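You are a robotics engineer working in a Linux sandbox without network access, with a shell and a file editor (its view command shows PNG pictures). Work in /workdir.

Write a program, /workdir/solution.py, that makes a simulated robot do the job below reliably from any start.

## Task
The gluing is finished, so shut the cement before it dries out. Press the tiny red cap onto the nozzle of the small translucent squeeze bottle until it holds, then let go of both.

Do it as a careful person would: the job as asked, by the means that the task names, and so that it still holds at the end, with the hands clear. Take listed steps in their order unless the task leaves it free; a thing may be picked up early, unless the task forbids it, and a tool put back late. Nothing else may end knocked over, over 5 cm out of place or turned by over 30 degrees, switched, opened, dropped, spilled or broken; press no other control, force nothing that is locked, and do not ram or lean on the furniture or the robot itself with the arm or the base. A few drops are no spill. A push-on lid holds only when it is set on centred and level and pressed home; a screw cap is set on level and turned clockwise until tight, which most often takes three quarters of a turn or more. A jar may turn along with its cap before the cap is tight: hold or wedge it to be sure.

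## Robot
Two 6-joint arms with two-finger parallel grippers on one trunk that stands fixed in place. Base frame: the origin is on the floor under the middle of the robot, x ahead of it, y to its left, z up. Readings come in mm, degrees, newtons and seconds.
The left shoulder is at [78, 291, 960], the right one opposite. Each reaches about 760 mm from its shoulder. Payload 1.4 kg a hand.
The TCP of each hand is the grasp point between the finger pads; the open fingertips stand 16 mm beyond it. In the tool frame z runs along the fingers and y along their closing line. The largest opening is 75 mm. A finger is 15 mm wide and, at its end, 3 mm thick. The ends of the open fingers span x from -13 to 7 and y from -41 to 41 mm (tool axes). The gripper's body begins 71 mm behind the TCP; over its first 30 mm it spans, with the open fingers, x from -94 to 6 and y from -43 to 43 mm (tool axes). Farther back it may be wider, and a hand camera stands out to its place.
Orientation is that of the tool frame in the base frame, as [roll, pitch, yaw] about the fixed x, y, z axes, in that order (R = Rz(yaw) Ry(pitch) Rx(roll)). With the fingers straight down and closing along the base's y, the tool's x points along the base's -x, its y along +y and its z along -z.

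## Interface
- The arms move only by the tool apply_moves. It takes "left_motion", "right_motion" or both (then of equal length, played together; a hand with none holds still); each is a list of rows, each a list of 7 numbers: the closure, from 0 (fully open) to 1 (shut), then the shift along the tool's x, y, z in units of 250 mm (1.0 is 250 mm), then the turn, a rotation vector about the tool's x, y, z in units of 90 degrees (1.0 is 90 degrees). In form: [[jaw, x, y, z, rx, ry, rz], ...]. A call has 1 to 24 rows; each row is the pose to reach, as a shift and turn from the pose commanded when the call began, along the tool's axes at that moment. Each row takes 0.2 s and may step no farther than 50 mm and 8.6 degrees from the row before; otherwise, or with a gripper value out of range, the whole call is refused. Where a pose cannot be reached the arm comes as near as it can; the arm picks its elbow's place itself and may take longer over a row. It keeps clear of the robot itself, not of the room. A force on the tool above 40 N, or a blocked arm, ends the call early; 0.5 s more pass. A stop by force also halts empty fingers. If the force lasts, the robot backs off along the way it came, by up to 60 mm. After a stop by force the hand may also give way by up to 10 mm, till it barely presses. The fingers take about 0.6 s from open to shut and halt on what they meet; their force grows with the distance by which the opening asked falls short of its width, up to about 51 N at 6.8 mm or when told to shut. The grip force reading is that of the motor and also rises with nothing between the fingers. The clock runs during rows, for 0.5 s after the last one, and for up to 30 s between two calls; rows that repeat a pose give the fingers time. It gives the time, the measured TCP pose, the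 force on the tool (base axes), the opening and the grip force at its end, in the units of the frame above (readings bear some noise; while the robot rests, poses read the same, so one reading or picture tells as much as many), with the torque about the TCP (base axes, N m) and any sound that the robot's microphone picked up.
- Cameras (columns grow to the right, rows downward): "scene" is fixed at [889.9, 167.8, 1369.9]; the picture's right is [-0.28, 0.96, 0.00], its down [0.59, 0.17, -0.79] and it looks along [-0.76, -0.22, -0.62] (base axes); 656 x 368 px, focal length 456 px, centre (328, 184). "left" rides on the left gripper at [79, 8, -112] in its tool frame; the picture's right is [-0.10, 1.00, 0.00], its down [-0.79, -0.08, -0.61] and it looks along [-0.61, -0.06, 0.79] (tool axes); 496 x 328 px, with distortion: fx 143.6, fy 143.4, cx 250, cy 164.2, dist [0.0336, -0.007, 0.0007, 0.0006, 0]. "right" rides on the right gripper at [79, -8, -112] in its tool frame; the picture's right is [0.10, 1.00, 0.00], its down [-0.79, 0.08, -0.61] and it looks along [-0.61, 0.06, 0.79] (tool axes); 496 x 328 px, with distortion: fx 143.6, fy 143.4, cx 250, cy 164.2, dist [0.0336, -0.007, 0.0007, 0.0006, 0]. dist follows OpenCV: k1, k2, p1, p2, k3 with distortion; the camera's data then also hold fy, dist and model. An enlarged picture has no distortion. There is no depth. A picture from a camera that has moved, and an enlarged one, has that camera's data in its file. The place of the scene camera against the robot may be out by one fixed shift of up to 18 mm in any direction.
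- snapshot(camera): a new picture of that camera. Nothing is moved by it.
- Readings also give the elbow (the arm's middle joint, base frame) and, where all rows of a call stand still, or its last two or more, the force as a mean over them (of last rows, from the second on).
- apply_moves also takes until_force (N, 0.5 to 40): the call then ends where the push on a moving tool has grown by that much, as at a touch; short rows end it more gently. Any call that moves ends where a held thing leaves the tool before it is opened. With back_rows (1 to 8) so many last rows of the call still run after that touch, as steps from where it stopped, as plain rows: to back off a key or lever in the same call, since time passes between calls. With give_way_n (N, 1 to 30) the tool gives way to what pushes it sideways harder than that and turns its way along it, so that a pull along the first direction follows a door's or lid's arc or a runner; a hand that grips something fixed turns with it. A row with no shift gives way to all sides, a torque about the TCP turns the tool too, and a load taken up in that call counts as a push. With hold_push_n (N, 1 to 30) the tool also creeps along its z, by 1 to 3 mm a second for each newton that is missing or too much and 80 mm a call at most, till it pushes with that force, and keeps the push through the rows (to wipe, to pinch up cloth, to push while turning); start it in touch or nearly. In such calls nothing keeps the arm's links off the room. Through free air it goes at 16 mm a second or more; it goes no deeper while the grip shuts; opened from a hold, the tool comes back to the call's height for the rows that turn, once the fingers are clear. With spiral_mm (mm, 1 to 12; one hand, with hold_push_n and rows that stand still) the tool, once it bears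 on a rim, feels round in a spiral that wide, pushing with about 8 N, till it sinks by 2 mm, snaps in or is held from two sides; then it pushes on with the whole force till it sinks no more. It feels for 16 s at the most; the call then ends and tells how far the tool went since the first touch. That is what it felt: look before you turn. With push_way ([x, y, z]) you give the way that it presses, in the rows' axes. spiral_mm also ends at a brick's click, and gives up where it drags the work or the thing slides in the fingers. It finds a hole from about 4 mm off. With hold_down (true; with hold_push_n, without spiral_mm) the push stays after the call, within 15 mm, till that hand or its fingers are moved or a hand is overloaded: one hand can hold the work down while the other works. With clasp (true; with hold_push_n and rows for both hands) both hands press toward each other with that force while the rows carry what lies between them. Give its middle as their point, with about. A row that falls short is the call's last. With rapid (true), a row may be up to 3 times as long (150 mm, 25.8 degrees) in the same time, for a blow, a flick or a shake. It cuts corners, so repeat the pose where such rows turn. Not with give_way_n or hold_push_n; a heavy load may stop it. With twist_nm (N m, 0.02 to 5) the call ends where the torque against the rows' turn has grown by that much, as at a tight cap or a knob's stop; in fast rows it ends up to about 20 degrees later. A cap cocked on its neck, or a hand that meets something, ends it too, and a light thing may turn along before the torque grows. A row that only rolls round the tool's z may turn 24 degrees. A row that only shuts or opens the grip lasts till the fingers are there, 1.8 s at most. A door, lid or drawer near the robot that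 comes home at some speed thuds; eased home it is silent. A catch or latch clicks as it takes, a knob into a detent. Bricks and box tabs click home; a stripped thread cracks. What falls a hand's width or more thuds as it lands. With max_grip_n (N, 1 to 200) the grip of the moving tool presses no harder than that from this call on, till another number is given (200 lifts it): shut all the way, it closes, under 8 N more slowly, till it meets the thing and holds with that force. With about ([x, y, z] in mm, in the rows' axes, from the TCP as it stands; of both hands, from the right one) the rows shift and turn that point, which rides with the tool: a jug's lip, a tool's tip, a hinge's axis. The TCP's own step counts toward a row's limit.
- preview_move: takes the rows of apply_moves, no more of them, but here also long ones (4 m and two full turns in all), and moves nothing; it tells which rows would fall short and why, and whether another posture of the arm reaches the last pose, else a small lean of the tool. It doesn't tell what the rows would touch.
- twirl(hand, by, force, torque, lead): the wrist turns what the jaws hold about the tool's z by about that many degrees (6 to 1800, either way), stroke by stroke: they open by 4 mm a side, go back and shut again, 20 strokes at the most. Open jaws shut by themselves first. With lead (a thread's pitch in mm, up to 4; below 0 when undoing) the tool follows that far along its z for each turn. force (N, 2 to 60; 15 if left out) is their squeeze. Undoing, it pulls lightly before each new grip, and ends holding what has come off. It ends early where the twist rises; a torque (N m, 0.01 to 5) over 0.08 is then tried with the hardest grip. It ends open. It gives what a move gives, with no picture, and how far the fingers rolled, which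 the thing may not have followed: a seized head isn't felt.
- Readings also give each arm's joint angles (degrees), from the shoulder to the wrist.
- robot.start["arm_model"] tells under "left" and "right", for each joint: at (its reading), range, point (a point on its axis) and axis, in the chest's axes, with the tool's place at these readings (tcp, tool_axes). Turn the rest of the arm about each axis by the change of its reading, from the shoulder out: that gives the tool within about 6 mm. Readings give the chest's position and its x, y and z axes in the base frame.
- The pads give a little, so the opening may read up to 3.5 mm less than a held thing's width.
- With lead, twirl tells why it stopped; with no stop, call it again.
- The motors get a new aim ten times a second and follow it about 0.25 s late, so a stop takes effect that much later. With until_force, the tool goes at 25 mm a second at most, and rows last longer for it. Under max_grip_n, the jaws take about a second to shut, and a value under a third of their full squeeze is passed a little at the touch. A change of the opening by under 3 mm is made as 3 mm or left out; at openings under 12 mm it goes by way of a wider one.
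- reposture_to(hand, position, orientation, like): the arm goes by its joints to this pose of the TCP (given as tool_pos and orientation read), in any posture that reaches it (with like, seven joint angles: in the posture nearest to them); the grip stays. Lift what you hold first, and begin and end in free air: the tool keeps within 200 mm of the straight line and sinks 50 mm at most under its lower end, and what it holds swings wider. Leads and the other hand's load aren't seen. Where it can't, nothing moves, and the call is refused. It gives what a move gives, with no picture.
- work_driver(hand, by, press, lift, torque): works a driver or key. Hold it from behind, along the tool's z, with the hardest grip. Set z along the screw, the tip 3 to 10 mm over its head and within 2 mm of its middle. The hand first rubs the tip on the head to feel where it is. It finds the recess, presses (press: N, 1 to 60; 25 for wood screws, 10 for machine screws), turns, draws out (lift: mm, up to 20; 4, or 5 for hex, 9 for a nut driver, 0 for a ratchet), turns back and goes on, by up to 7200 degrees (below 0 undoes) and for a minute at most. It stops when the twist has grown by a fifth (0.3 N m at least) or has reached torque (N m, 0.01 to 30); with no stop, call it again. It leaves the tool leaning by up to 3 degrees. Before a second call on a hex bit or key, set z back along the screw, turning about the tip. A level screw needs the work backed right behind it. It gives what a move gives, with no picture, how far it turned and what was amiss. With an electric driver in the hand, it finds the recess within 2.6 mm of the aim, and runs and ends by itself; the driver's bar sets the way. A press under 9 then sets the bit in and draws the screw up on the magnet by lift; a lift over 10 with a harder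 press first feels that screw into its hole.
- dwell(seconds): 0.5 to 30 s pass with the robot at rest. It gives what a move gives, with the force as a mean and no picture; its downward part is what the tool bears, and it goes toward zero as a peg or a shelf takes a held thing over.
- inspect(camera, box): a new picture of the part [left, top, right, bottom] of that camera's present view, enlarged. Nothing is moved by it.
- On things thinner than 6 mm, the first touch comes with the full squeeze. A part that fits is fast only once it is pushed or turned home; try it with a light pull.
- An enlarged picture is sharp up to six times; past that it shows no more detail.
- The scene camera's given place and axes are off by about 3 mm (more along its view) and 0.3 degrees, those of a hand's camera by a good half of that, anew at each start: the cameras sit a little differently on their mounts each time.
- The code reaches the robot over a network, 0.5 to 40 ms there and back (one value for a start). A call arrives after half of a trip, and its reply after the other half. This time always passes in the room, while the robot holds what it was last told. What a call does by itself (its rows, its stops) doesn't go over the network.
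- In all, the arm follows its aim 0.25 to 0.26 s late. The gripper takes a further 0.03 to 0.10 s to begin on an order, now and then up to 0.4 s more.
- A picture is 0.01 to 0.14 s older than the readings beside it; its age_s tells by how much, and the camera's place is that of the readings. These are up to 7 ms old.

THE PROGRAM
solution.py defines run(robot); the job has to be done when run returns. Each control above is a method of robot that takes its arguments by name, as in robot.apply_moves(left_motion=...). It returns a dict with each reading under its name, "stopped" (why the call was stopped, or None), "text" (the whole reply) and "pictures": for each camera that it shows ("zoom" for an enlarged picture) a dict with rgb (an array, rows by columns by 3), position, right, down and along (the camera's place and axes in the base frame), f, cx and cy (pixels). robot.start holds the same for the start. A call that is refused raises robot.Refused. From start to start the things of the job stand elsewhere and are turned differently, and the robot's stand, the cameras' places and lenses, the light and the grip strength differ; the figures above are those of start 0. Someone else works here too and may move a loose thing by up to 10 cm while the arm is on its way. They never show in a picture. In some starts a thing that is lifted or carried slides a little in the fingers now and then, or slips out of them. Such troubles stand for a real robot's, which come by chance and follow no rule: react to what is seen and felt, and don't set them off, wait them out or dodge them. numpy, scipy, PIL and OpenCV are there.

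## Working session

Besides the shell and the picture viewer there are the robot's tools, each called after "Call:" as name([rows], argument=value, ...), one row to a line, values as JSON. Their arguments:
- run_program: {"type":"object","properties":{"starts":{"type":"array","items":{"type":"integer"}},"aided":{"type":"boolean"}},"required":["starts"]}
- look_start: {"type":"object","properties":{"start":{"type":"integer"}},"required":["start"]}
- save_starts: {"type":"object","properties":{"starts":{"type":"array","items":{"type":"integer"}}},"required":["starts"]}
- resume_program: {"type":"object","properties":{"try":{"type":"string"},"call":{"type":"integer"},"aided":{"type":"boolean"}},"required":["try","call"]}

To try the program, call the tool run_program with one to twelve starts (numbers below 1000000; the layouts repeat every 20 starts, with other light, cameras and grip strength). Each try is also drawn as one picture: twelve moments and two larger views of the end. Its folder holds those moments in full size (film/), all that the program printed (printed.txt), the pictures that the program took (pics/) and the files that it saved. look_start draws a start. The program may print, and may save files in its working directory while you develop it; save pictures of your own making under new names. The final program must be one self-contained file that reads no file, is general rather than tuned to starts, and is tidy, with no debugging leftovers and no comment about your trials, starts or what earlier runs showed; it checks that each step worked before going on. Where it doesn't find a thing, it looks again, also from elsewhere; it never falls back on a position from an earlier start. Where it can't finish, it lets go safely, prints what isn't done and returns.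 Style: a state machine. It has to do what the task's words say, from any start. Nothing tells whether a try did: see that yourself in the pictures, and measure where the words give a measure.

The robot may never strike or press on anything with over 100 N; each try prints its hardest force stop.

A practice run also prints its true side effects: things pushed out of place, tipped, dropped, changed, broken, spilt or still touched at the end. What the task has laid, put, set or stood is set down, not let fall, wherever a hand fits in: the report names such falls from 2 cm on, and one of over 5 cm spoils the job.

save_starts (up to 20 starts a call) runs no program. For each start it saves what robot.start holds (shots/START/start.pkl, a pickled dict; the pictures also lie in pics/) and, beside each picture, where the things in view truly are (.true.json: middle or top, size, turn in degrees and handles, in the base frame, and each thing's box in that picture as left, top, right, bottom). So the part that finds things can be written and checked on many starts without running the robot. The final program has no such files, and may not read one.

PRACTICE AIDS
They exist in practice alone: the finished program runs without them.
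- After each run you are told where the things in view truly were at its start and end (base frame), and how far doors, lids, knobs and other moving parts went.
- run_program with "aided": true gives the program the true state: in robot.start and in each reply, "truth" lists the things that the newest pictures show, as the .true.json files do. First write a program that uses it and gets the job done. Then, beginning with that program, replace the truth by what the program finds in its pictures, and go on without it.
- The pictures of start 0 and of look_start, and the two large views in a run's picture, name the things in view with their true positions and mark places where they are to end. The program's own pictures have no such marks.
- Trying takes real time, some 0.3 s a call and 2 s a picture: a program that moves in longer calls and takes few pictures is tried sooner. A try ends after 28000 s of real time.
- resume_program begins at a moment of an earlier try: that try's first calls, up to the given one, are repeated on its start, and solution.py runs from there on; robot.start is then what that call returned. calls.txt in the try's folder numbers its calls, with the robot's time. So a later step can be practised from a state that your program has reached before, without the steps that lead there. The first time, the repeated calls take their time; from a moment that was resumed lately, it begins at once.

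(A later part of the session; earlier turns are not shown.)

Call:
run_program(starts=[0], aided=true)

```text
start 0: the program ran to its end; ended at 7 s after 13 calls; force stops 0; side effects: none; picture: runs/003_start0/film.png
truly, at the start (base frame, mm): squeeze bottle of plastic cement middle [337.0, 43.0, 791.0], turned 175.0 degrees; square yellow-rimmed tray middle [469.0, 346.0, 760.0], turned -42.0 degrees; red cap of the cement bottle middle [573.0, -49.0, 756.0], turned -45.0 degrees
truly, at the end (base frame, mm): squeeze bottle of plastic cement middle [337.0, 43.0, 791.0], turned 175.0 degrees; square yellow-rimmed tray middle [469.0, 346.0, 760.0], turned -42.0 degrees; red cap of the cement bottle middle [573.0, -49.0, 756.0], turned -45.0 degrees
lbow: [104.1, 279.0, 1222.2]
right_tool_pos: [460.9, -81.4, 910.0]
right_orientation: [179.4, 0.8, -179.8]
right_contact_force: [-8.3, -4.0, -2.0]
right_wrist_torque: [0.04, -0.02, -0.03]
right_finger_gap: 74.9
right_gripper_force: 0.1
right_joint angles: [26.1, 58.3, 0.0, 33.7, 87.1, 89.8, 26.0]
right_elbow: [279.9, -192.1, 1099.0]
right hand out of reach, approached as far as the arm can: row 7 (row 7: joint 4 at its end (1 is at the shoulder); short by 15.0 mm and 0.0 degrees)
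right joints allow a turn about the tool's z of: [90.0, -10.0]
chest position: [-0.2, -0.1, 959.9]
chest axes: [[1.0, 0.0, 0.0], [0.0, 1.0, 0.0], [0.0, 0.0, 1.0]]
dict_keys(['stopped', 'text', 'time', 'left_tool_pos', 'left_orientation', 'left_contact_force', 'left_wrist_torque', 'left_finger_gap', 'left_gripper_force', 'left_joint angles', 'left_elbow', 'right_tool_pos', 'right_orientation', 'right_contact_force', 'right_wrist_torque', 'right_finger_gap', 'right_gripper_force', 'right_joint angles', 'right_elbow', 'right hand out of reach, approached as far as the arm can', "right joints allow a turn about the tool's z of", 'chest position', 'chest axes', 'truth', 'pictures'])
{}
[{'name': 'squeeze bottle of plastic cement', 'centre': [337.0, 43.0, 791.0], 'size': [42.0, 42.0, 83.0], 'yaw': 175.0, 'tilt': 0, 'foot_top_z': [750.0, 833.0]}, {'name': 'red cap of the cement bottle', 'centre': [573.0, -49.0, 756.0], 'size': [9.0, 9.0, 12.0], 'yaw': -45.0, 'tilt': 0, 'foot_top_z': [750.0, 762.0]}, {'name': 'square yellow-rimmed tray', 'centre': [469.0, 346.0, 760.0], 'size': [255.0, 260.0, 20.0], 'yaw': -42.0, 'tilt': 0, 'foot_top_z': [750.0, 770.0]}, {'name': 'clear cement dish', 'centre': [762.0, 66.0, 753.0], 'size': [34.0, 34.0, 7.0], 'yaw': -45.0, 'tilt': 0, 'foot_top_z': [750.0, 757.0]}]
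taken
{'zoom': {'position': array([ 381.1,  -89.9, 1020.8]), 'right': array([-0.1 ,  0.99,  0.01]), 'down': array([0.78, 0.07, 0.62]), 'along': array([ 0.62,  0.07, -0.78]), 'f': 582.8, 'cx': 215.9, 'cy': 187.2, 'age_s': 0.11, 'rgb': (324, 496, 3)}}
right cmd [573. -49. 800.] t=3.2 pos=[459.7, -82.5, 850.6] ori=[-179.9, -0.8, -179.9] F=[4.1, 2.0, -0.5] T=[0.0, 0.03, 0.01] gap=22.2 gf=0.2 stop=None
right cmd [573. -49. 900.] t=4.5 pos=[463.2, -81.4, 911.3] ori=[179.2, 1.0, -179.9] F=[-3.2, -0.4, 0.6] T=[-0.01, -0.01, -0.02] gap=0.0 gf=36.7 stop=None
right cmd [337.  43. 870.] t=7.0 pos=[223.5, 10.5, 872.5] ori=[179.9, -0.6, -179.6] F=[2.5, 2.6, 0.2] T=[-0.01, 0.08, 0.01] gap=0.0 gf=36.2 stop=None
```

```bash
cd /workdir; ls runs/003_start0/pics runs/003_start0/film; cat runs/003_start0/calls.txt | cut -c1-200; head -c 2500 runs/003_start0/printed.txt; python3 -c "
import cv2,numpy as np
a=cv2.imread('runs/003_start0/pics/001_zoom.png');b=cv2.imread('runs/003_start0/pics/002_zoom.png')
print(a.shape,b.shape)
cv2.imwrite('/tmp/a.png',np.vstack([cv2.resize(x,(1312,736),interpolation=cv2.INTER_CUBIC) for x in (a,b)]))"
```

```text
runs/003_start0/film:
00_0s.png
01_0s.png
02_0s.png
03_7s.png
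04_7s.png
05_7s.png
06_7s.png
07_7s.png
08_7s.png
09_7s.png
10_7s.png
11_7s.png

runs/003_start0/pics:
000_left.json
000_left.png
000_right.json
000_right.png
000_scene.json
000_scene.png
001_zoom.json
001_zoom.png
002_zoom.json
002_zoom.png
004_right.json
004_right.png
005_zoom.json
005_zoom.png
007_right.json
007_right.png
008_zoom.json
008_zoom.png
012_right.json
012_right.png
013_zoom.json
013_zoom.png
014_zoom.json
014_zoom.png
1 0.0 s inspect
2 0.1 s inspect
3 2.0 s apply_moves
4 2.1 s snapshot
5 2.1 s inspect
6 3.2 s apply_moves
7 3.3 s snapshot
8 3.3 s inspect
9 4.5 s apply_moves
10 7.0 s apply_moves
11 7.0 s snapshot
12 7.1 s inspect
13 7.1 s inspect
[{'name': 'squeeze bottle of plastic cement', 'centre': [337.0, 43.0, 791.0], 'size': [42.0, 42.0, 83.0], 'yaw': 175.0, 'tilt': 0, 'foot_top_z': [750.0, 833.0]}, {'name': 'square yellow-rimmed tray', 'centre': [469.0, 346.0, 760.0], 'size': [255.0, 260.0, 20.0], 'yaw': -42.0, 'tilt': 0, 'foot_top_z': [750.0, 770.0]}, {'name': 'red cap of the cement bottle', 'centre': [573.0, -49.0, 756.0], 'size': [9.0, 9.0, 12.0], 'yaw': -45.0, 'tilt': 0, 'foot_top_z': [750.0, 762.0]}]
4.60 times; it has an f, cx and cy of its own
dict_keys(['stopped', 'text', '4.60 times; it has an f, cx and cy of its own', 'truth', 'pictures'])
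{'zoom': {'position': array([ 889.9,  167.8, 1369.9]), 'right': array([-0.28,  0.96,  0.  ]), 'down': array([ 0.59,  0.17, -0.79]), 'along': array([-0.76, -0.22, -0.62]), 'f': 2095.2, 'cx': 236.0, 'cy': -92.0, 'age_s': 0.123, 'rgb': (368, 656, 3)}}
{'zoom': {'position': array([ 889.9,  167.8, 1369.9]), 'right': array([-0.28,  0.96,  0.  ]), 'down': array([ 0.59,  0.17, -0.79]), 'along': array([-0.76, -0.22, -0.62]), 'f': 7287.5, 'cx': 1624.0, 'cy': -2576.0, 'age_s': 0.12, 'rgb': (368, 656, 3)}}
right cmd [573. -49. 850.] t=2.0 pos=[460.9, -81.4, 910.0] ori=[179.4, 0.8, -179.8] F=[-8.3, -4.0, -2.0] T=[0.04, -0.02, -0.03] gap=74.9 gf=0.1 stop=None
time: 2.0
left_tool_pos: [286.9, 169.7, 989.3]
left_orientation: [-179.8, -0.3, -179.9]
left_contact_force: [0.5, -1.3, 0.1]
left_wrist_torque: [0.0, 0.02, -0.02]
left_finger_gap: 74.9
left_gripper_force: 0.0
left_joint angles: [25.5, 6.3, 0.0, 95.8, 78.0, 89.7, 25.5]
left_elbow: [104.1, 279.0, 1222.2]
right_tool_pos: [460.9, -81.4, 910.0]
right_orientation: [179.4, 0.8, -179.8]
right_contact_force: [-8.3, -4.0, -2.0]
right_wrist_torque: [0.04, -0.02, -0.03]
right_finger_gap: 74.9
right_gripper_force: 0.1
right_joint angles: [26.1, 58.3, 0.0, 33.7, 87.1, 89.8, 26.0]
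right_elbow: [279.9, -192.1, 1099.0]
right hand out of reach, approached as far as the arm can: row 7 (row 7: joint 4 at its end (1 is at the shoulder); short by 15.0 mm and 0.0 degrees)
right joints allow a turn about the tool's z of: [90.0, -10.0]
chest position: [-0.2, -0.1, 959.9]
chest axes: [[1.0, 0.0, 0.0], [0.0, 1.0, 0.0], [0.0, 0.0, 1.0]]
dict_keys(['stopped', 'text', 'time', 'left_tool_pos', 'left_orientation', 'left_contact_force', 'left_wrist_torque', 'left_finger_gap', 'left_gripper_force', 'left_joint angles', 'left_elbow', 'right_tool_pos', 'right_orientation', 'right_contact_force', 'right_wrist_torque', 'right_finger_gap', 'ri(368, 656, 3) (368, 656, 3)
```

View /tmp/a.png

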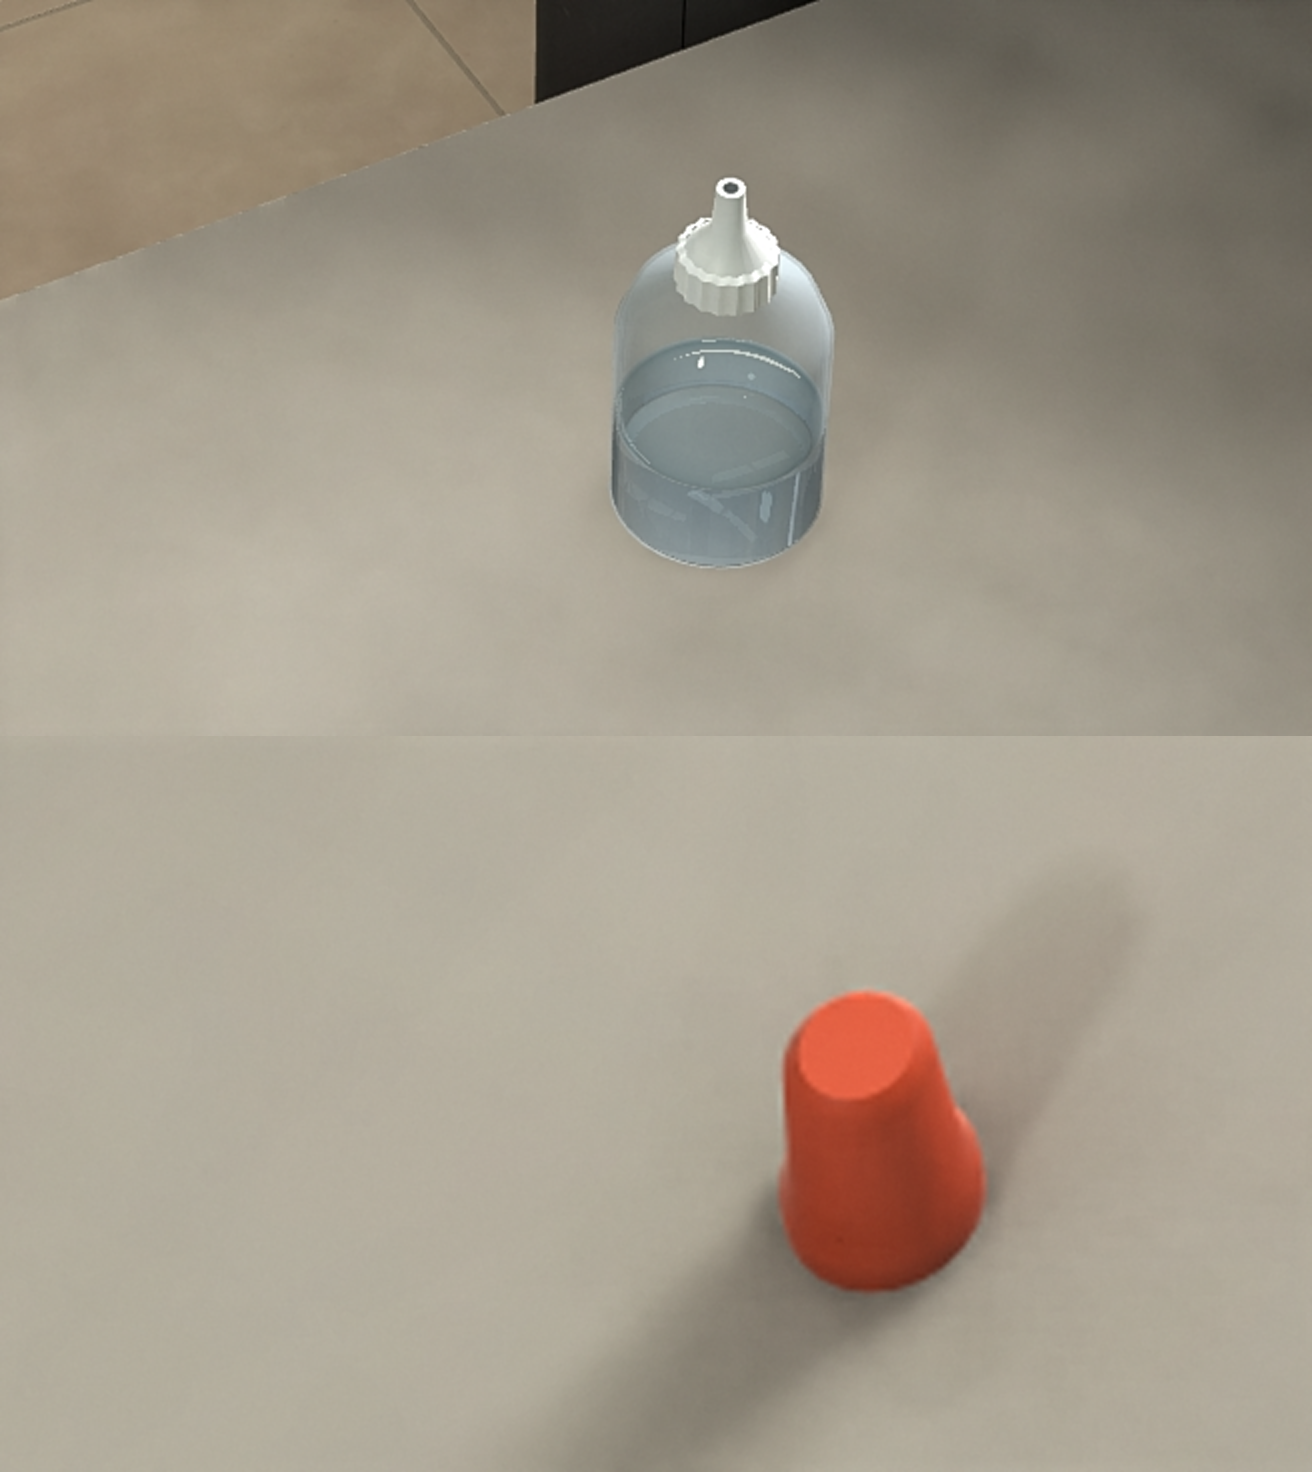

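View /workdir/runs/003_start0/film.png

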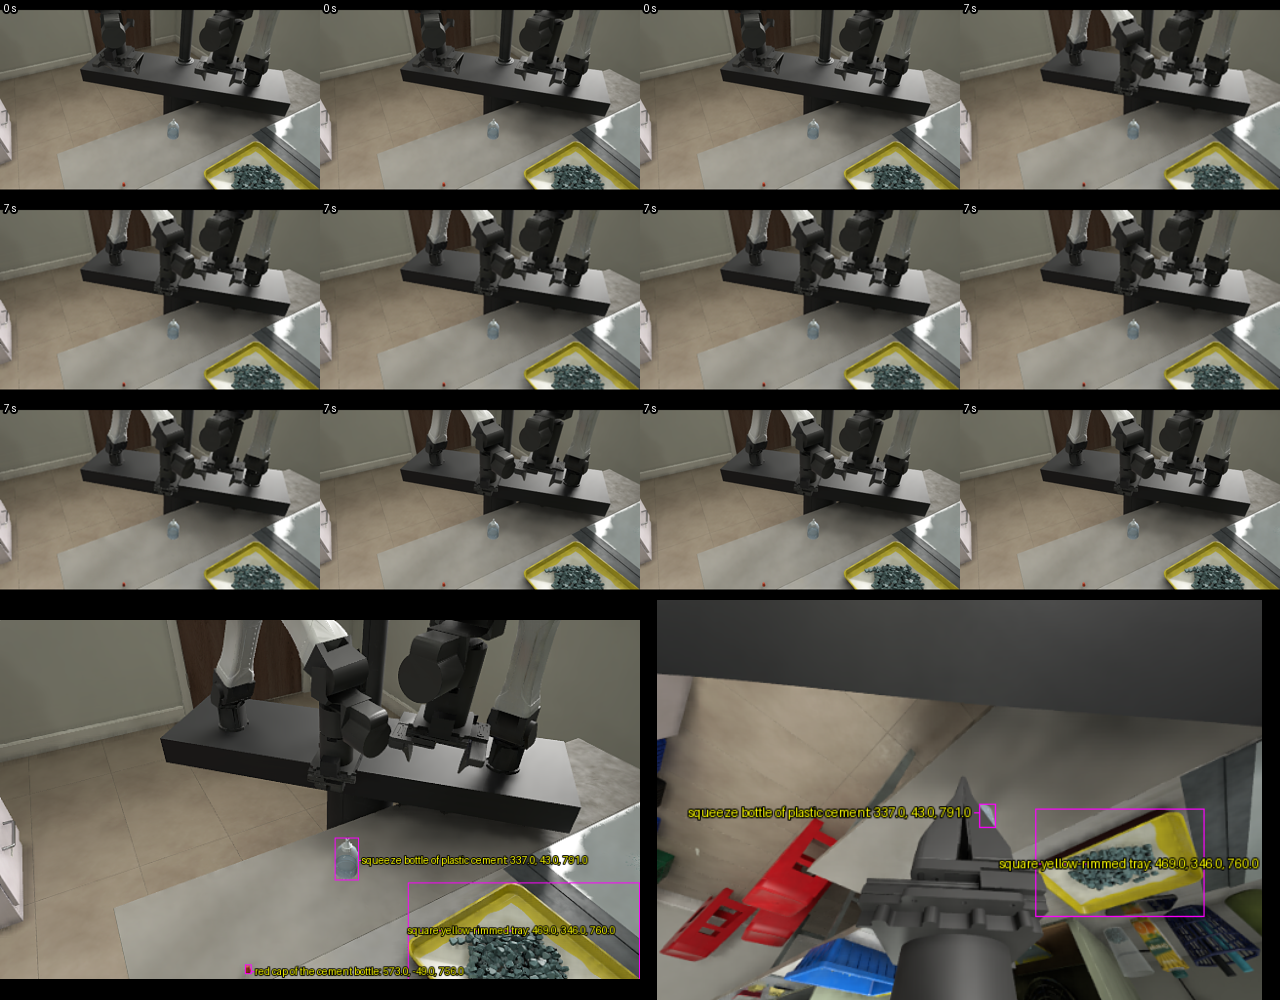

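```bash
cd /workdir; cat > dev/kin.py <<'EOF'
import numpy as np, pickle
from scipy.spatial.transform import Rotation as Rot
from scipy.optimize import least_squares
def axang(a, t):
    K=np.array([[0,-a[2],a[1]],[a[2],0,-a[0]],[-a[1],a[0],0]])
    return np.eye(3)+np.sin(t)*K+(1-np.cos(t))*K@K
class Kin:
    def __init__(s, start, h):
        m=start['arm_model'][h]; s.idx=[i for i in range(7) if np.linalg.norm(m['axis'][i])>.5]
        C=np.array(start['chest axes']).T; c=np.array(start['chest position'])
        s.at=np.array(m['at'])[s.idx]; s.rng=np.array(m['range'])[s.idx]
        s.pt=np.array(m['point'])[s.idx]@C.T+c; s.ax=np.array(m['axis'])[s.idx]@C.T; s.ax/=np.linalg.norm(s.ax,axis=1)[:,None]
        s.tcp=C@m['tcp']+c; s.R0=C@np.array(m['tool_axes']).T
    def fk(s,q,full=False):
        R=np.eye(3); t=np.zeros(3); P=[];A=[]
        for i in range(6):
            P.append(R@s.pt[i]+t); A.append(R@s.ax[i])
            Ri=axang(s.ax[i],np.radians(q[i]-s.at[i])); t=t+R@(s.pt[i]-Ri@s.pt[i]); R=R@Ri
        if full: return R@s.tcp+t,R@s.R0,np.array(P),np.array(A)
        return R@s.tcp+t,R@s.R0
    def ik(s,p,R,q0=None,m=0):
        q=np.array(s.at if q0 is None else q0,float)
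        for it in range(60):
            pp,RR,P,A=s.fk(q,True)
            e=np.r_[p-pp,200*Rot.from_matrix(R@RR.T).as_rotvec()]
            if np.linalg.norm(e)<.05: break
            J=np.vstack([np.cross(A,pp-P).T,200*A.T])
            dq=np.degrees(np.linalg.solve(J.T@J+25*np.eye(6),J.T@e))
            dq*=min(1,15/np.abs(dq).max())
            q=np.clip(q+dq,s.rng[:,0]+m,s.rng[:,1]-m)
        return q,np.linalg.norm(e)
def hand(yaw,tilt):
    return Rot.from_euler('z',yaw,degrees=True).as_matrix()@Rot.from_euler('y',-tilt,degrees=True).as_matrix()@np.diag([-1.,1,-1])
EOF
cat > /tmp/k1.py <<'EOF'
import sys; sys.path.insert(0,'/workdir/dev')
from kin import *
np.set_printoptions(precision=1, suppress=True, linewidth=200)
S=pickle.load(open('shots/0/start.pkl','rb'))
K=Kin(S,'right')
print(K.fk([26.1,58.3,33.7,87.1,89.8,26.0]))
print(hand(0,30))
for P in ([643,-49,765],[573,-49,765],[639,30,848],[337,43,848],[320,127,848],[556,19,848]):
    P=np.array(P,float); az=np.degrees(np.arctan2(P[1]+300,P[0]-60))
    print(P,'az',az,'r',np.hypot(P[1]+300,P[0]-60))
    tilts=range(-40,65,5)
    print('     ',' '.join(f'{t:3d}' for t in tilts))
    for dy in range(-120,121,20):
        row=[]
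        for t in tilts:
            q,e=K.ik(P,hand(az+dy,t),[az,60,50,50,90,np.clip(-dy,-100,100)],m=2)
            row.append(f'{int(q[2]):3d}' if e<.5 else '  .')
        print(f'{dy:5d}',' '.join(row))
EOF
python3 /tmp/k1.py
```

```text
(array([460.4, -81.6, 909.3]), array([[-1., -0.,  0.],
       [-0.,  1.,  0.],
       [-0.,  0., -1.]]))
[[-0.9  0.   0.5]
 [ 0.   1.   0. ]
 [-0.5  0.  -0.9]]
[643. -49. 765.] az 23.293411741956298 r 634.736165662553
      -40 -35 -30 -25 -20 -15 -10  -5   0   5  10  15  20  25  30  35  40  45  50  55  60
 -120   .   .   .   .   .   .   .   .   .   .   .   .   .   .   .   .   .   .   .   .   .
 -100   .   .   .   .   .   .   .   .   .   .   .   .   .   .   .   .   .   .   .   .   .
  -80   .   .   .   .   .   .   .   .   .   .   .   .   .   .   .   .   .   .   .   .   .
  -60   .   .   .   .   .   .   .   .   .   .   .   .   .   .   .   .   .   .   .   .   .
  -40   .   .   .   .   .   .   .   .   .   .   .   .   .   .   .   .   .  33  46  55  61
  -20   .   .   .   .   .   .   .   .   .   .   .   .   .   .   .   .  41  54  63  70  76
    0   .   .   .   .   .   .   .   .   .   .   .   .   .   .   .  25  47  59  68  75  80
   20   .   .   .   .   .   .   .   .   .   .   .   .   .   .   .   .  41  54  63  70  76
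   40   .   .   .   .   .   .   .   .   .   .   .   .   .   .   .   .   .  33  46  55  61
   60   .   .   .   .   .   .   .   .   .   .   .   .   .   .   .   .   .   .   .   .   .
   80   .   .   .   .   .   .   .   .   .   .   .   .   .   .   .   .   .   .   .   .   .
  100   .   .   .   .   .   .   .   .   .   .   .   .   .   .   .   .   .   .   .   .   .
  120   .   .   .   .   .   .   .   .   .   .   .   .   .   .   .   .   .   .   .   .   .
[573. -49. 765.] az 26.07152103841085 r 571.1129485487087
      -40 -35 -30 -25 -20 -15 -10  -5   0   5  10  15  20  25  30  35  40  45  50  55  60
 -120  57  55  51  47  42  35  22   .   .   .   .   .   .   .   .   .   .   .   .   .   .
 -100   .   .   .   .   .   .   .   .   .   .   .   .   .   .   .   .   .   .   .   .   .
  -80   .   .   .   .   .   .   .   .   .   .   .   .   .   .   .   .   .   .   .   .   .
  -60   .   .   .   .   .   .   .   .   .   .   .   .   .   .  25  38  45  51  56  61  64
  -40   .   .   .   .   .   .   .   .   .   .   .   .   .  36  50  59  67  74  79  84  88
  -20   .   .   .   .   .   .   .   .   .   .   .   .  22  46  59  69  77  84  90  95  99
    0   .   .   .   .   .   .   .   .   .   .   .   .  27  49  62  72  80  87  93  98 103
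   20   .   .   .   .   .   .   .   .   .   .   .   .  22  46  59  69  77  84  90  95  99
   40   .   .   .   .   .   .   .   .   .   .   .   .   .  36  50  59  67  74  79  84  88
   60   .   .   .   .   .   .   .   .   .   .   .   .   .   .  25  38  46  51  56  61  64
   80   .   .   .   .   .   .   .   .   .   .   .   .   .   .   .   .   .   .   .   .   .
  100   .   .   .   .   .   .   .   .   .   .   .   .   .   .   .   .   .   .   .   .   .
  120  57  55  51  47  42  35  22   .   .   .   .   .   .   .   .   .   .   .   .   .   .
[639.  30. 848.] az 29.68089943686738 r 666.4390444744365
      -40 -35 -30 -25 -20 -15 -10  -5   0   5  10  15  20  25  30  35  40  45  50  55  60
 -120   .   .   .   .   .   .   .   .   .   .   .   .   .   .   .   .   .   .   .   .   .
 -100   .   .   .   .   .   .   .   .   .   .   .   .   .   .   .   .   .   .   .   .   .
  -80   .   .   .   .   .   .   .   .   .   .   .   .   .   .   .   .   .   .   .   .   .
  -60   .   .   .   .   .   .   .   .   .   .   .   .   .   .   .   .   .   .   .   .   .
  -40   .   .   .   .   .   .   .   .   .   .   .   .   .   .   .   .   .   .   .   .  37
  -20   .   .   .   .   .   .   .   .   .   .   .   .   .   .   .   .   .   .  36  51  60
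    0   .   .   .   .   .   .   .   .   .   .   .   .   .   .   .   .   .  20  45  57  66
   20   .   .   .   .   .   .   .   .   .   .   .   .   .   .   .   .   .   .  36  51  60
   40   .   .   .   .   .   .   .   .   .   .   .   .   .   .   .   .   .   .   .   .  37
   60   .   .   .   .   .   .   .   .   .   .   .   .   .   .   .   .   .   .   .   .   .
   80   .   .   .   .   .   .   .   .   .   .   .   .   .   .   .   .   .   .   .   .   .
  100   .   .   .   .   .   .   .   .   .   .   .   .   .   .   .   .   .   .   .   .   .
  120   .   .   .   .   .   .   .   .   .   .   .   .   .   .   .   .   .   .   .   .   .
[337.  43. 848.] az 51.07634482114901 r 440.883204488445
      -40 -35 -30 -25 -20 -15 -10  -5   0   5  10  15  20  25  30  35  40  45  50  55  60
 -120 104 102 101  99  96  94  91  88  84   .   .   .   .   .   .   .   .   .   .   .   .
 -100  80  80  81  81  81  81  80  79  78  77  76  74  72  70  67  64  60   .   .   .   .
  -80   .  51  56  59  62  65  68  70  72  74  76  77  78  79  80  80  80  80  80  79  77
  -60   .   .   .   .   .  47  54  60  66  71  75  80  84  87  91  94  97  99 102 105 107
  -40   .   .   .   .   .   .  39  51  60  68  75  82  88  93  99 104 108 113 117 121 125
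  -20   .   .   .   .   .   .   .  44  56  66  75  83  90  97 104 110 115 121 126 131 135
    0   .   .   .   .   .   .   .  41  55  66  75  84  91  98 105 112 118 123 129 134 138
   20   .   .   .   .   .   .   .  44  56  66  75  83  90  97 104 110 115 121 126 131 135
   40   .   .   .   .   .   .  39  51  60  68  75  82  88  93  99 104 109 113 117 121 125
   60   .   .   .   .   .  47  54  60  66  71  76  80  84  87  91  94  97 100 102 105 107
   80   .  51  56  59  62  65  68  70  72  74  76  77  78  79  80  80  80  80  80  79  77
  100  80  80  81  81  81  81  80  79  79  77  76  74  72  70  67  64  60   .   .   .   .
  120 104 103 101  99  96  94  91  88  84   .   .   .   .   .   .   .   .   .   .   .   .
[320. 127. 848.] az 58.66279427593085 r 499.9289949582841
      -40 -35 -30 -25 -20 -15 -10  -5   0   5  10  15  20  25  30  35  40  45  50  55  60
 -120  86  84  81  79  75  72  68  63  58   .   .   .   .   .   .   .   .   .   .   .   .
 -100  53  54  54  54  54  53  52  51  49  47  44  40  36   .   .   .   .   .   .   .   .
  -80   .   .   .   .   .   .   .  30  36  40  44  46  48  50  52  53  53  53  53  52  50
  -60   .   .   .   .   .   .   .   .   .  32  43  51  57  63  68  72  76  80  83  86  90
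  -40   .   .   .   .   .   .   .   .   .  22  43  54  64  71  78  85  90  96 101 105 110
  -20   .   .   .   .   .   .   .   .   .   .  43  57  67  76  84  92  98 104 110 115 120
    0   .   .   .   .   .   .   .   .   .   .  43  57  68  78  86  94 101 107 113 118 123
   20   .   .   .   .   .   .   .   .   .   .  43  57  67  76  84  92  98 104 110 115 120
   40   .   .   .   .   .   .   .   .   .  22  43  55  64  71  78  85  90  96 101 105 110
   60   .   .   .   .   .   .   .   .   .  32  43  51  57  63  68  72  76  80  83  87  90
   80   .   .   .   .   .   .   .  31  36  40  44  46  49  50  52  53  53  53  53  52  50
  100  53  54  54  54  54  53  52  51  49  47  44  41  36   .   .   .   .   .   .   .   .
  120  86  84  81  79  75  72  68  63  58   .   .   .   .   .   .   .   .   .   .   .   .
[556.  19. 848.] az 32.74690141805158 r 589.7262076591136
      -40 -35 -30 -25 -20 -15 -10  -5   0   5  10  15  20  25  30  35  40  45  50  55  60
 -120  42  36  27   .   .   .   .   .   .   .   .   .   .   .   .   .   .   .   .   .   .
 -100   .   .   .   .   .   .   .   .   .   .   .   .   .   .   .   .   .   .   .   .   .
  -80   .   .   .   .   .   .   .   .   .   .   .   .   .   .   .   .   .   .   .   .   .
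  -60   .   .   .   .   .   .   .   .   .   .   .   .   .   .   .   .   .  13  35  44  51
  -40   .   .   .   .   .   .   .   .   .   .   .   .   .   .   .  36  50  60  68  74  80
  -20   .   .   .   .   .   .   .   .   .   .   .   .   .   .  35  52  63  73  80  87  93
    0   .   .   .   .   .   .   .   .   .   .   .   .   .   .  40  56  67  76  84  91  96
   20   .   .   .   .   .   .   .   .   .   .   .   .   .   .  35  52  63  73  80  87  93
   40   .   .   .   .   .   .   .   .   .   .   .   .   .   .   .  37  50  60  68  74  80
   60   .   .   .   .   .   .   .   .   .   .   .   .   .   .   .   .   .  13  35  44  51
   80   .   .   .   .   .   .   .   .   .   .   .   .   .   .   .   .   .   .   .   .   .
  100   .   .   .   .   .   .   .   .   .   .   .   .   .   .   .   .   .   .   .   .   .
  120  42  36  27   .   .   .   .   .   .   .   .   .   .   .   .   .   .   .   .   .   .
```

```bash
cd /workdir; python3 -c "
import cv2,numpy as np
f=['004_right','005_zoom','007_right','008_zoom','012_right','013_zoom']
ims=[cv2.resize(cv2.imread(f'runs/003_start0/pics/{x}.png'),(744,492),interpolation=cv2.INTER_CUBIC) for x in f]
cv2.imwrite('/tmp/a.png',np.vstack([np.hstack(ims[i:i+2]) for i in (0,2,4)]))"; cat runs/003_start0/pics/004_right.json runs/003_start0/pics/005_zoom.json
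```

```text
{"position": [381.1, -89.9, 1020.8], "right": [-0.101, 0.9948, 0.0091], "down": [0.7785, 0.0733, 0.6234], "along": [0.6195, 0.0701, -0.7819], "f": 143.6, "cx": 250.0, "cy": 164.2, "fy": 143.4, "dist": [0.0336, -0.007, 0.0007, 0.0006, 0], "model": "radial", "age_s": 0.113}{"position": [381.1, -89.9, 1020.8], "right": [-0.101, 0.9948, 0.0092], "down": [0.7785, 0.0733, 0.6234], "along": [0.6196, 0.0701, -0.7819], "f": 582.8, "cx": 215.9, "cy": 187.2, "age_s": 0.11}
```

View /tmp/a.png

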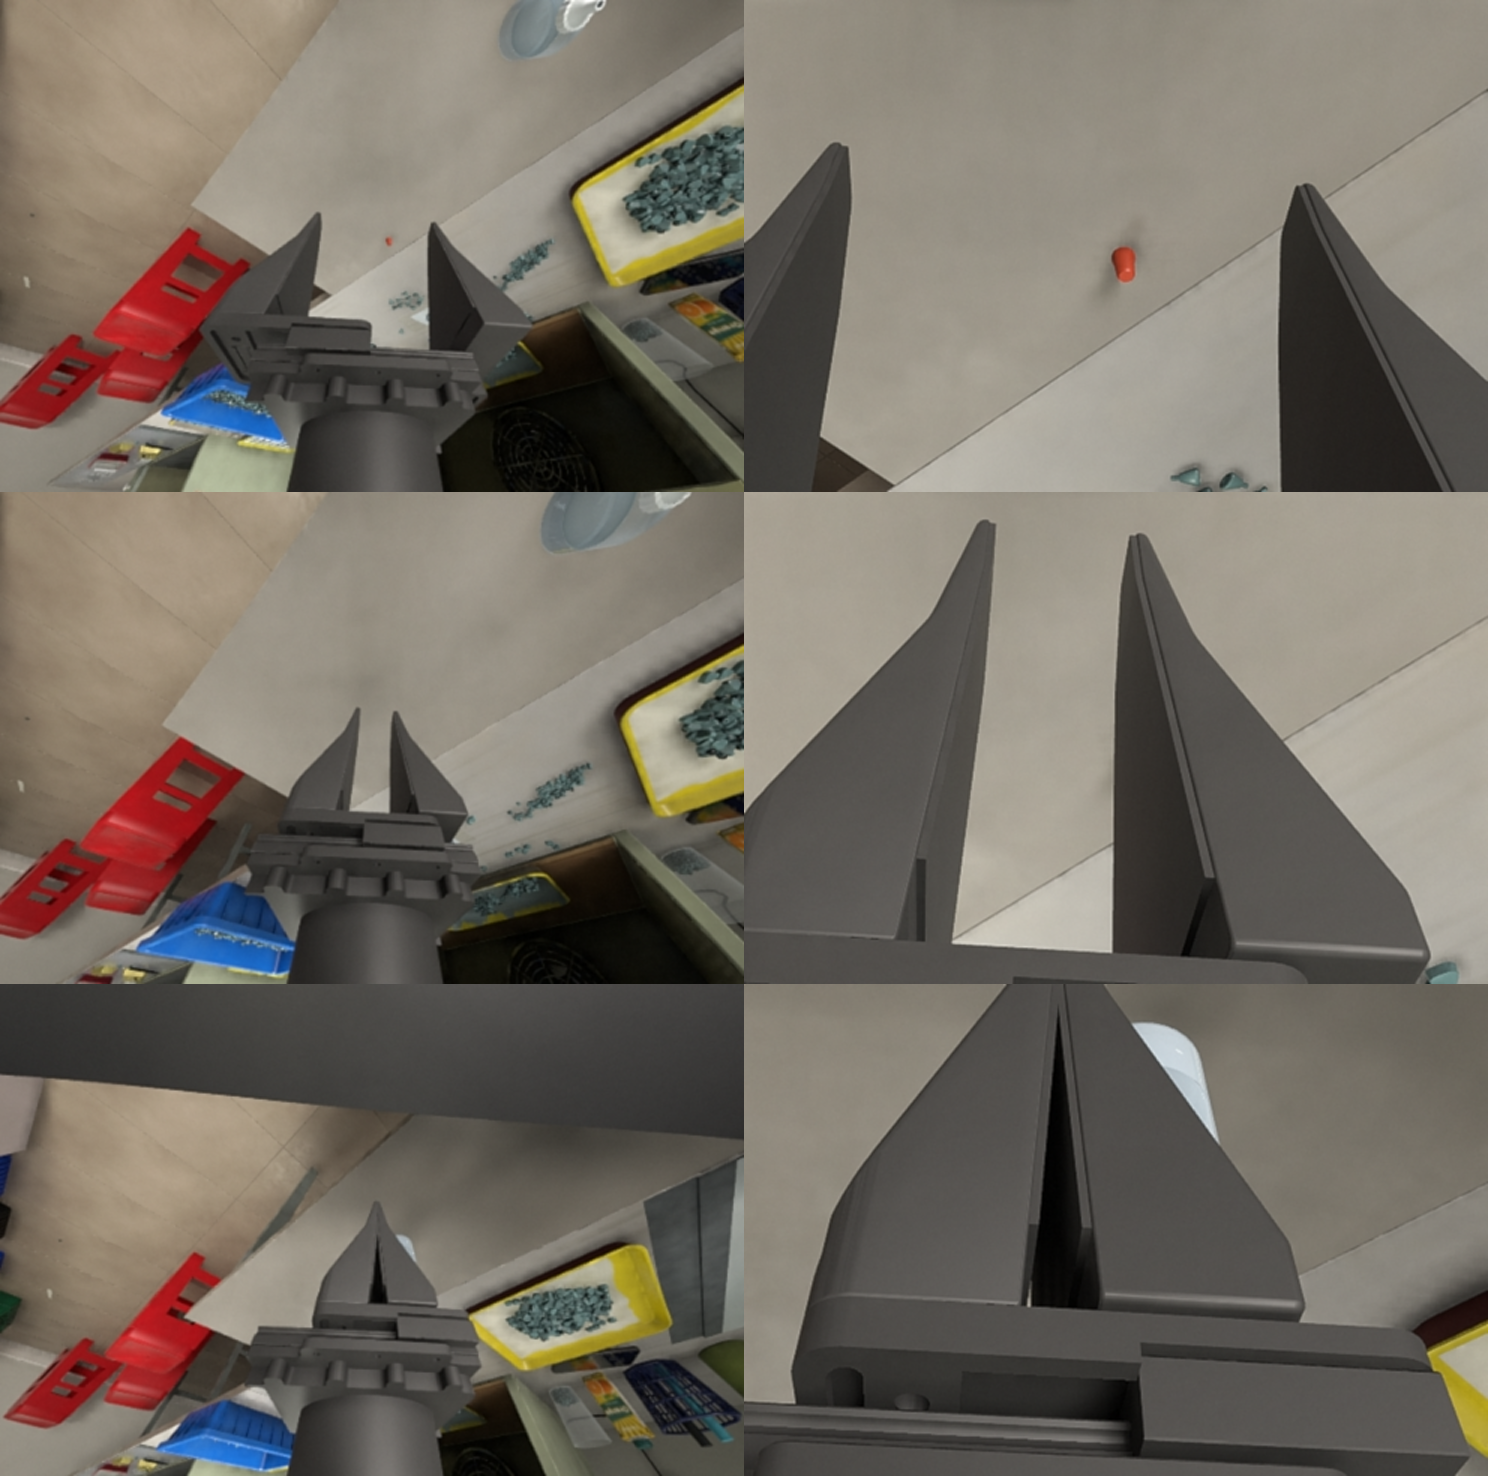

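```bash
cd /workdir; cat > dev/lib.py <<'EOF'
import numpy as np, cv2, pickle, json, time
np.set_printoptions(precision=2, suppress=True, linewidth=160)
def rpy(o): return Rot.from_euler('xyz', o, degrees=True).as_matrix()
def project(pic, P):
    d = np.asarray(P,float)-pic['position']
    x,y = d@pic['right']/(d@pic['along']), d@pic['down']/(d@pic['along'])
    if pic.get('dist') is not None:
        k1,k2,p1,p2,k3 = pic['dist']; r2=x*x+y*y; k=1+k1*r2+k2*r2*r2+k3*r2**3
        x,y = x*k+2*p1*x*y+p2*(r2+2*x*x), y*k+p1*(r2+2*y*y)+2*p2*x*y
    return np.array([pic['cx']+pic['f']*x, pic['cy']+pic.get('fy',pic['f'])*y])
def brief(r, h):
    return f"t={r['time']} pos={r[h+'_tool_pos']} ori={r[h+'_orientation']} F={r[h+'_contact_force']} gap={r[h+'_finger_gap']} gf={r[h+'_gripper_force']} stop={r['stopped']}"
LOG=[]
class Arm:
    def __init__(s, robot, h):
        s.robot, s.h = robot, h; s.K=Kin(robot.start,h); s.r=robot.start
        s.p = np.array(robot.start[h+'_tool_pos'],float); s.R = rpy(robot.start[h+'_orientation']); s.jaw=0.
        s.q=s.K.ik(s.p,s.R)[0]; s.quiet=False
    def meas(s): return np.array(s.r[s.h+'_tool_pos']), rpy(s.r[s.h+'_orientation'])
    def qm(s): return s.K.ik(*s.meas(),np.array(s.r[s.h+'_joint angles'])[s.K.idx])[0]
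    def play(s, poses, **kw):
        for i in range(0,len(poses),24):
            ch=poses[i:i+24]
            rows=[[float(v) for v in (s.jaw,*(s.R.T@(p-s.p)/250),*(Rot.from_matrix(s.R.T@R).as_rotvec(degrees=True)/90))] for p,R in ch]
            s.r = s.robot.apply_moves(**{s.h+'_motion':rows}, **kw)
            s.p,s.R=ch[-1]
            extra=[l for l in s.r['text'].split('\n') if not any(l.startswith(a) for a in ('time','left_','right_','chest','right joints','left joints'))]
            if extra: print('   !!',extra)
            if s.r['stopped']: break
        s.q=s.K.ik(s.p,s.R,s.q)[0]
        LOG.append(dict(h=s.h,p=s.p,R=s.R,q=s.q,qm=s.qm(),r={k:v for k,v in s.r.items() if k!='pictures'}))
        if not s.quiet: print(s.h,'cmd',s.p,brief(s.r,s.h),'dq',s.qm()-s.q)
        return s.r
    def go(s, p=None, R=None, jaw=None, step=25., hold=1, **kw):
        p = s.p if p is None else np.asarray(p,float); R = s.R if R is None else R
        if jaw is not None: s.jaw=jaw
        d = p-s.p; w = Rot.from_matrix(s.R.T@R).as_rotvec(degrees=True)
        n = max(1,int(np.ceil(max(np.linalg.norm(d)/step, np.linalg.norm(w)/6))))
        poses=[(s.p+d*k/n, s.R@Rot.from_rotvec(w*k/n,degrees=True).as_matrix()) for k in range(1,n+1)]
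        return s.play(poses+[poses[-1]]*hold,**kw)
    def joint(s,p,R,jaw=None,hold=1):
        if jaw is not None: s.jaw=jaw
        q,e=s.K.ik(np.asarray(p,float),R,s.q); assert e<.5,(q,e)
        n=int(np.ceil(np.abs(q-s.q).max()/4))+1
        poses=[s.K.fk(s.q+(q-s.q)*k/n) for k in range(1,n+1)]
        return s.play(poses+[poses[-1]]*hold)
    def az(s,P): return np.degrees(np.arctan2(P[1]-s.K.pt[0][1],P[0]-s.K.pt[0][0]))
def zoomuv(robot, cam, u, w):
    H,W=(368,656) if cam=='scene' else (328,496); h=int(w*H/W)
    l=int(np.clip(u[0]-w/2,0,W-w)); t=int(np.clip(u[1]-h/2,0,H-h))
    return robot.inspect(camera=cam, box=[l,t,l+int(w),t+int(h)])['pictures']['zoom']
def zoom(robot, cam, pic, P, w): return zoomuv(robot,cam,project(pic,P),w)
def meta(p): return {a:(b.shape if a=='rgb' else b) for a,b in p.items()}
EOF
cat > dev/e2.py <<'EOF'
def run(robot):
    S=robot.start
    cap=np.array([573,-49,756.]); bot=np.array([337,43,791.])
    A=Arm(robot,'right')
    Rg=hand(A.az(cap),35)
    A.joint(cap+[0,0,120],Rg,jaw=0.7)
    robot.snapshot(camera='right')
    A.go(cap+[0,0,60])
    robot.snapshot(camera='right')
    zoomuv(robot,'right',(250,150),82)
    for k in range(2):
        A.r=robot.dwell(seconds=2); print(brief(A.r,'right'))
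    for ax in range(3):
        for d in [1]*6+[-1]*12+[1]*6:
            e=np.zeros(3); e[ax]=d*1.0
            A.go(A.p+e,hold=0)
    A.go(cap+[0,0,30])
    robot.snapshot(camera='right')
    zoomuv(robot,'right',(250,150),82)
    zoom(robot,'scene',S['pictures']['scene'],cap+[0,0,20],110)
    robot.snapshot(camera='scene')
    pickle.dump(LOG,open('log.pkl','wb'))
EOF
cat dev/kin.py dev/lib.py dev/e2.py > solution.py
```

```text
(no output)
```

Call:
run_program(starts=[0], aided=true)

```text
start 0: the program ran to its end; ended at 65 s after 84 calls; force stops 0; side effects: none; picture: runs/004_start0/film.png
truly, at the start (base frame, mm): squeeze bottle of plastic cement middle [337.0, 43.0, 791.0], turned 175.0 degrees; square yellow-rimmed tray middle [469.0, 346.0, 760.0], turned -42.0 degrees; red cap of the cement bottle middle [573.0, -49.0, 756.0], turned -45.0 degrees
truly, at the end (base frame, mm): squeeze bottle of plastic cement middle [337.0, 43.0, 791.0], turned 175.0 degrees; red cap of the cement bottle middle [573.0, -49.0, 756.0], turned -45.0 degrees; plain-headed moulding middle [688.0, 90.0, 754.0], turned -20.0 degrees; clear cement dish middle [762.0, 66.0, 753.0], turned -45.0 degrees; black-headed moulding middle [844.0, -85.0, 754.0], turned 105.0 degrees; black-headed moulding middle [851.0, -145.0, 754.0], turned -115.0 degrees; square yellow-rimmed tray middle [469.0, 346.0, 760.0], turned -42.0 degrees; gas lighter middle [897.0, 113.0, 755.0], turned 157.0 degrees
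] F=[1.3, 0.4, -0.4] gap=22.2 gf=0.0 stop=None dq [-0.26 -0.08  0.29  0.19 -0.15 -0.07]
right cmd [573. -49. 816.] t=54.5 pos=[572.0, -51.6, 815.7] ori=[179.9, 34.6, -154.1] F=[-1.1, -0.5, 0.7] gap=22.2 gf=0.0 stop=None dq [-0.23 -0.15  0.19  0.36 -0.13 -0.04]
right cmd [573. -49. 815.] t=55.2 pos=[572.5, -51.2, 815.9] ori=[179.9, 34.7, -154.0] F=[-0.8, -0.4, 0.3] gap=22.2 gf=0.0 stop=None dq [-0.22 -0.18 -0.    0.48 -0.18 -0.12]
right cmd [573. -49. 814.] t=56.0 pos=[573.3, -50.9, 816.2] ori=[180.0, 34.9, -154.0] F=[1.0, 0.8, 0.8] gap=22.2 gf=0.0 stop=None dq [-0.2  -0.24 -0.11  0.46 -0.07 -0.1 ]
right cmd [573. -49. 813.] t=56.7 pos=[574.0, -50.8, 816.3] ori=[179.9, 35.1, -154.1] F=[-0.9, -0.8, 0.7] gap=22.2 gf=0.1 stop=None dq [-0.24 -0.33 -0.12  0.36 -0.14 -0.06]
right cmd [573. -49. 812.] t=57.5 pos=[573.9, -50.8, 816.4] ori=[179.9, 35.1, -154.1] F=[-0.5, -0.2, 1.1] gap=22.2 gf=0.1 stop=None dq [-0.24 -0.45 -0.17  0.52 -0.14 -0.05]
right cmd [573. -49. 811.] t=58.2 pos=[574.1, -50.4, 816.0] ori=[180.0, 35.3, -154.0] F=[0.6, 0.6, 1.5] gap=22.2 gf=0.1 stop=None dq [-0.19 -0.58  0.01  0.26 -0.06 -0.09]
right cmd [573. -49. 810.] t=59.0 pos=[574.5, -50.4, 816.1] ori=[179.9, 35.4, -154.0] F=[0.8, 0.1, 1.3] gap=22.2 gf=0.2 stop=None dq [-0.24 -0.66 -0.04  0.31 -0.19 -0.13]
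right cmd [573. -49. 811.] t=59.7 pos=[574.5, -50.4, 816.1] ori=[179.9, 35.3, -154.0] F=[1.4, 0.1, 0.1] gap=22.2 gf=0.0 stop=None dq [-0.24 -0.5  -0.16  0.36 -0.19 -0.13]
right cmd [573. -49. 812.] t=60.4 pos=[574.5, -50.5, 816.1] ori=[179.9, 35.3, -154.0] F=[-1.0, -0.2, 1.2] gap=22.2 gf=0.0 stop=None dq [-0.25 -0.42 -0.06  0.19 -0.2  -0.14]
right cmd [573. -49. 813.] t=61.2 pos=[574.5, -50.5, 816.1] ori=[179.9, 35.3, -154.1] F=[-1.3, -0.6, 1.1] gap=22.2 gf=0.1 stop=None dq [-0.24 -0.33  0.01  0.02 -0.14 -0.05]
right cmd [573. -49. 814.] t=61.9 pos=[574.5, -50.5, 816.2] ori=[179.9, 35.3, -154.1] F=[-1.9, -0.6, 0.6] gap=22.2 gf=0.0 stop=None dq [-0.24 -0.26  0.08 -0.13 -0.14 -0.05]
right cmd [573. -49. 815.] t=62.7 pos=[574.5, -50.6, 816.2] ori=[179.9, 35.3, -154.1] F=[-1.3, -0.5, 0.3] gap=22.2 gf=0.1 stop=None dq [-0.25 -0.18  0.18 -0.3  -0.14 -0.06]
right cmd [573. -49. 816.] t=63.4 pos=[574.4, -50.6, 816.3] ori=[179.9, 35.3, -154.1] F=[-1.9, -1.2, 0.1] gap=22.2 gf=0.0 stop=None dq [-0.24 -0.13  0.3  -0.47 -0.14 -0.05]
right cmd [573. -49. 786.] t=64.5 pos=[576.8, -49.0, 795.2] ori=[179.9, 35.7, -154.0] F=[0.5, 0.1, 1.7] gap=22.2 gf=0.1 stop=None dq [-0.21 -0.62 -0.75  0.68 -0.18 -0.11]
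```

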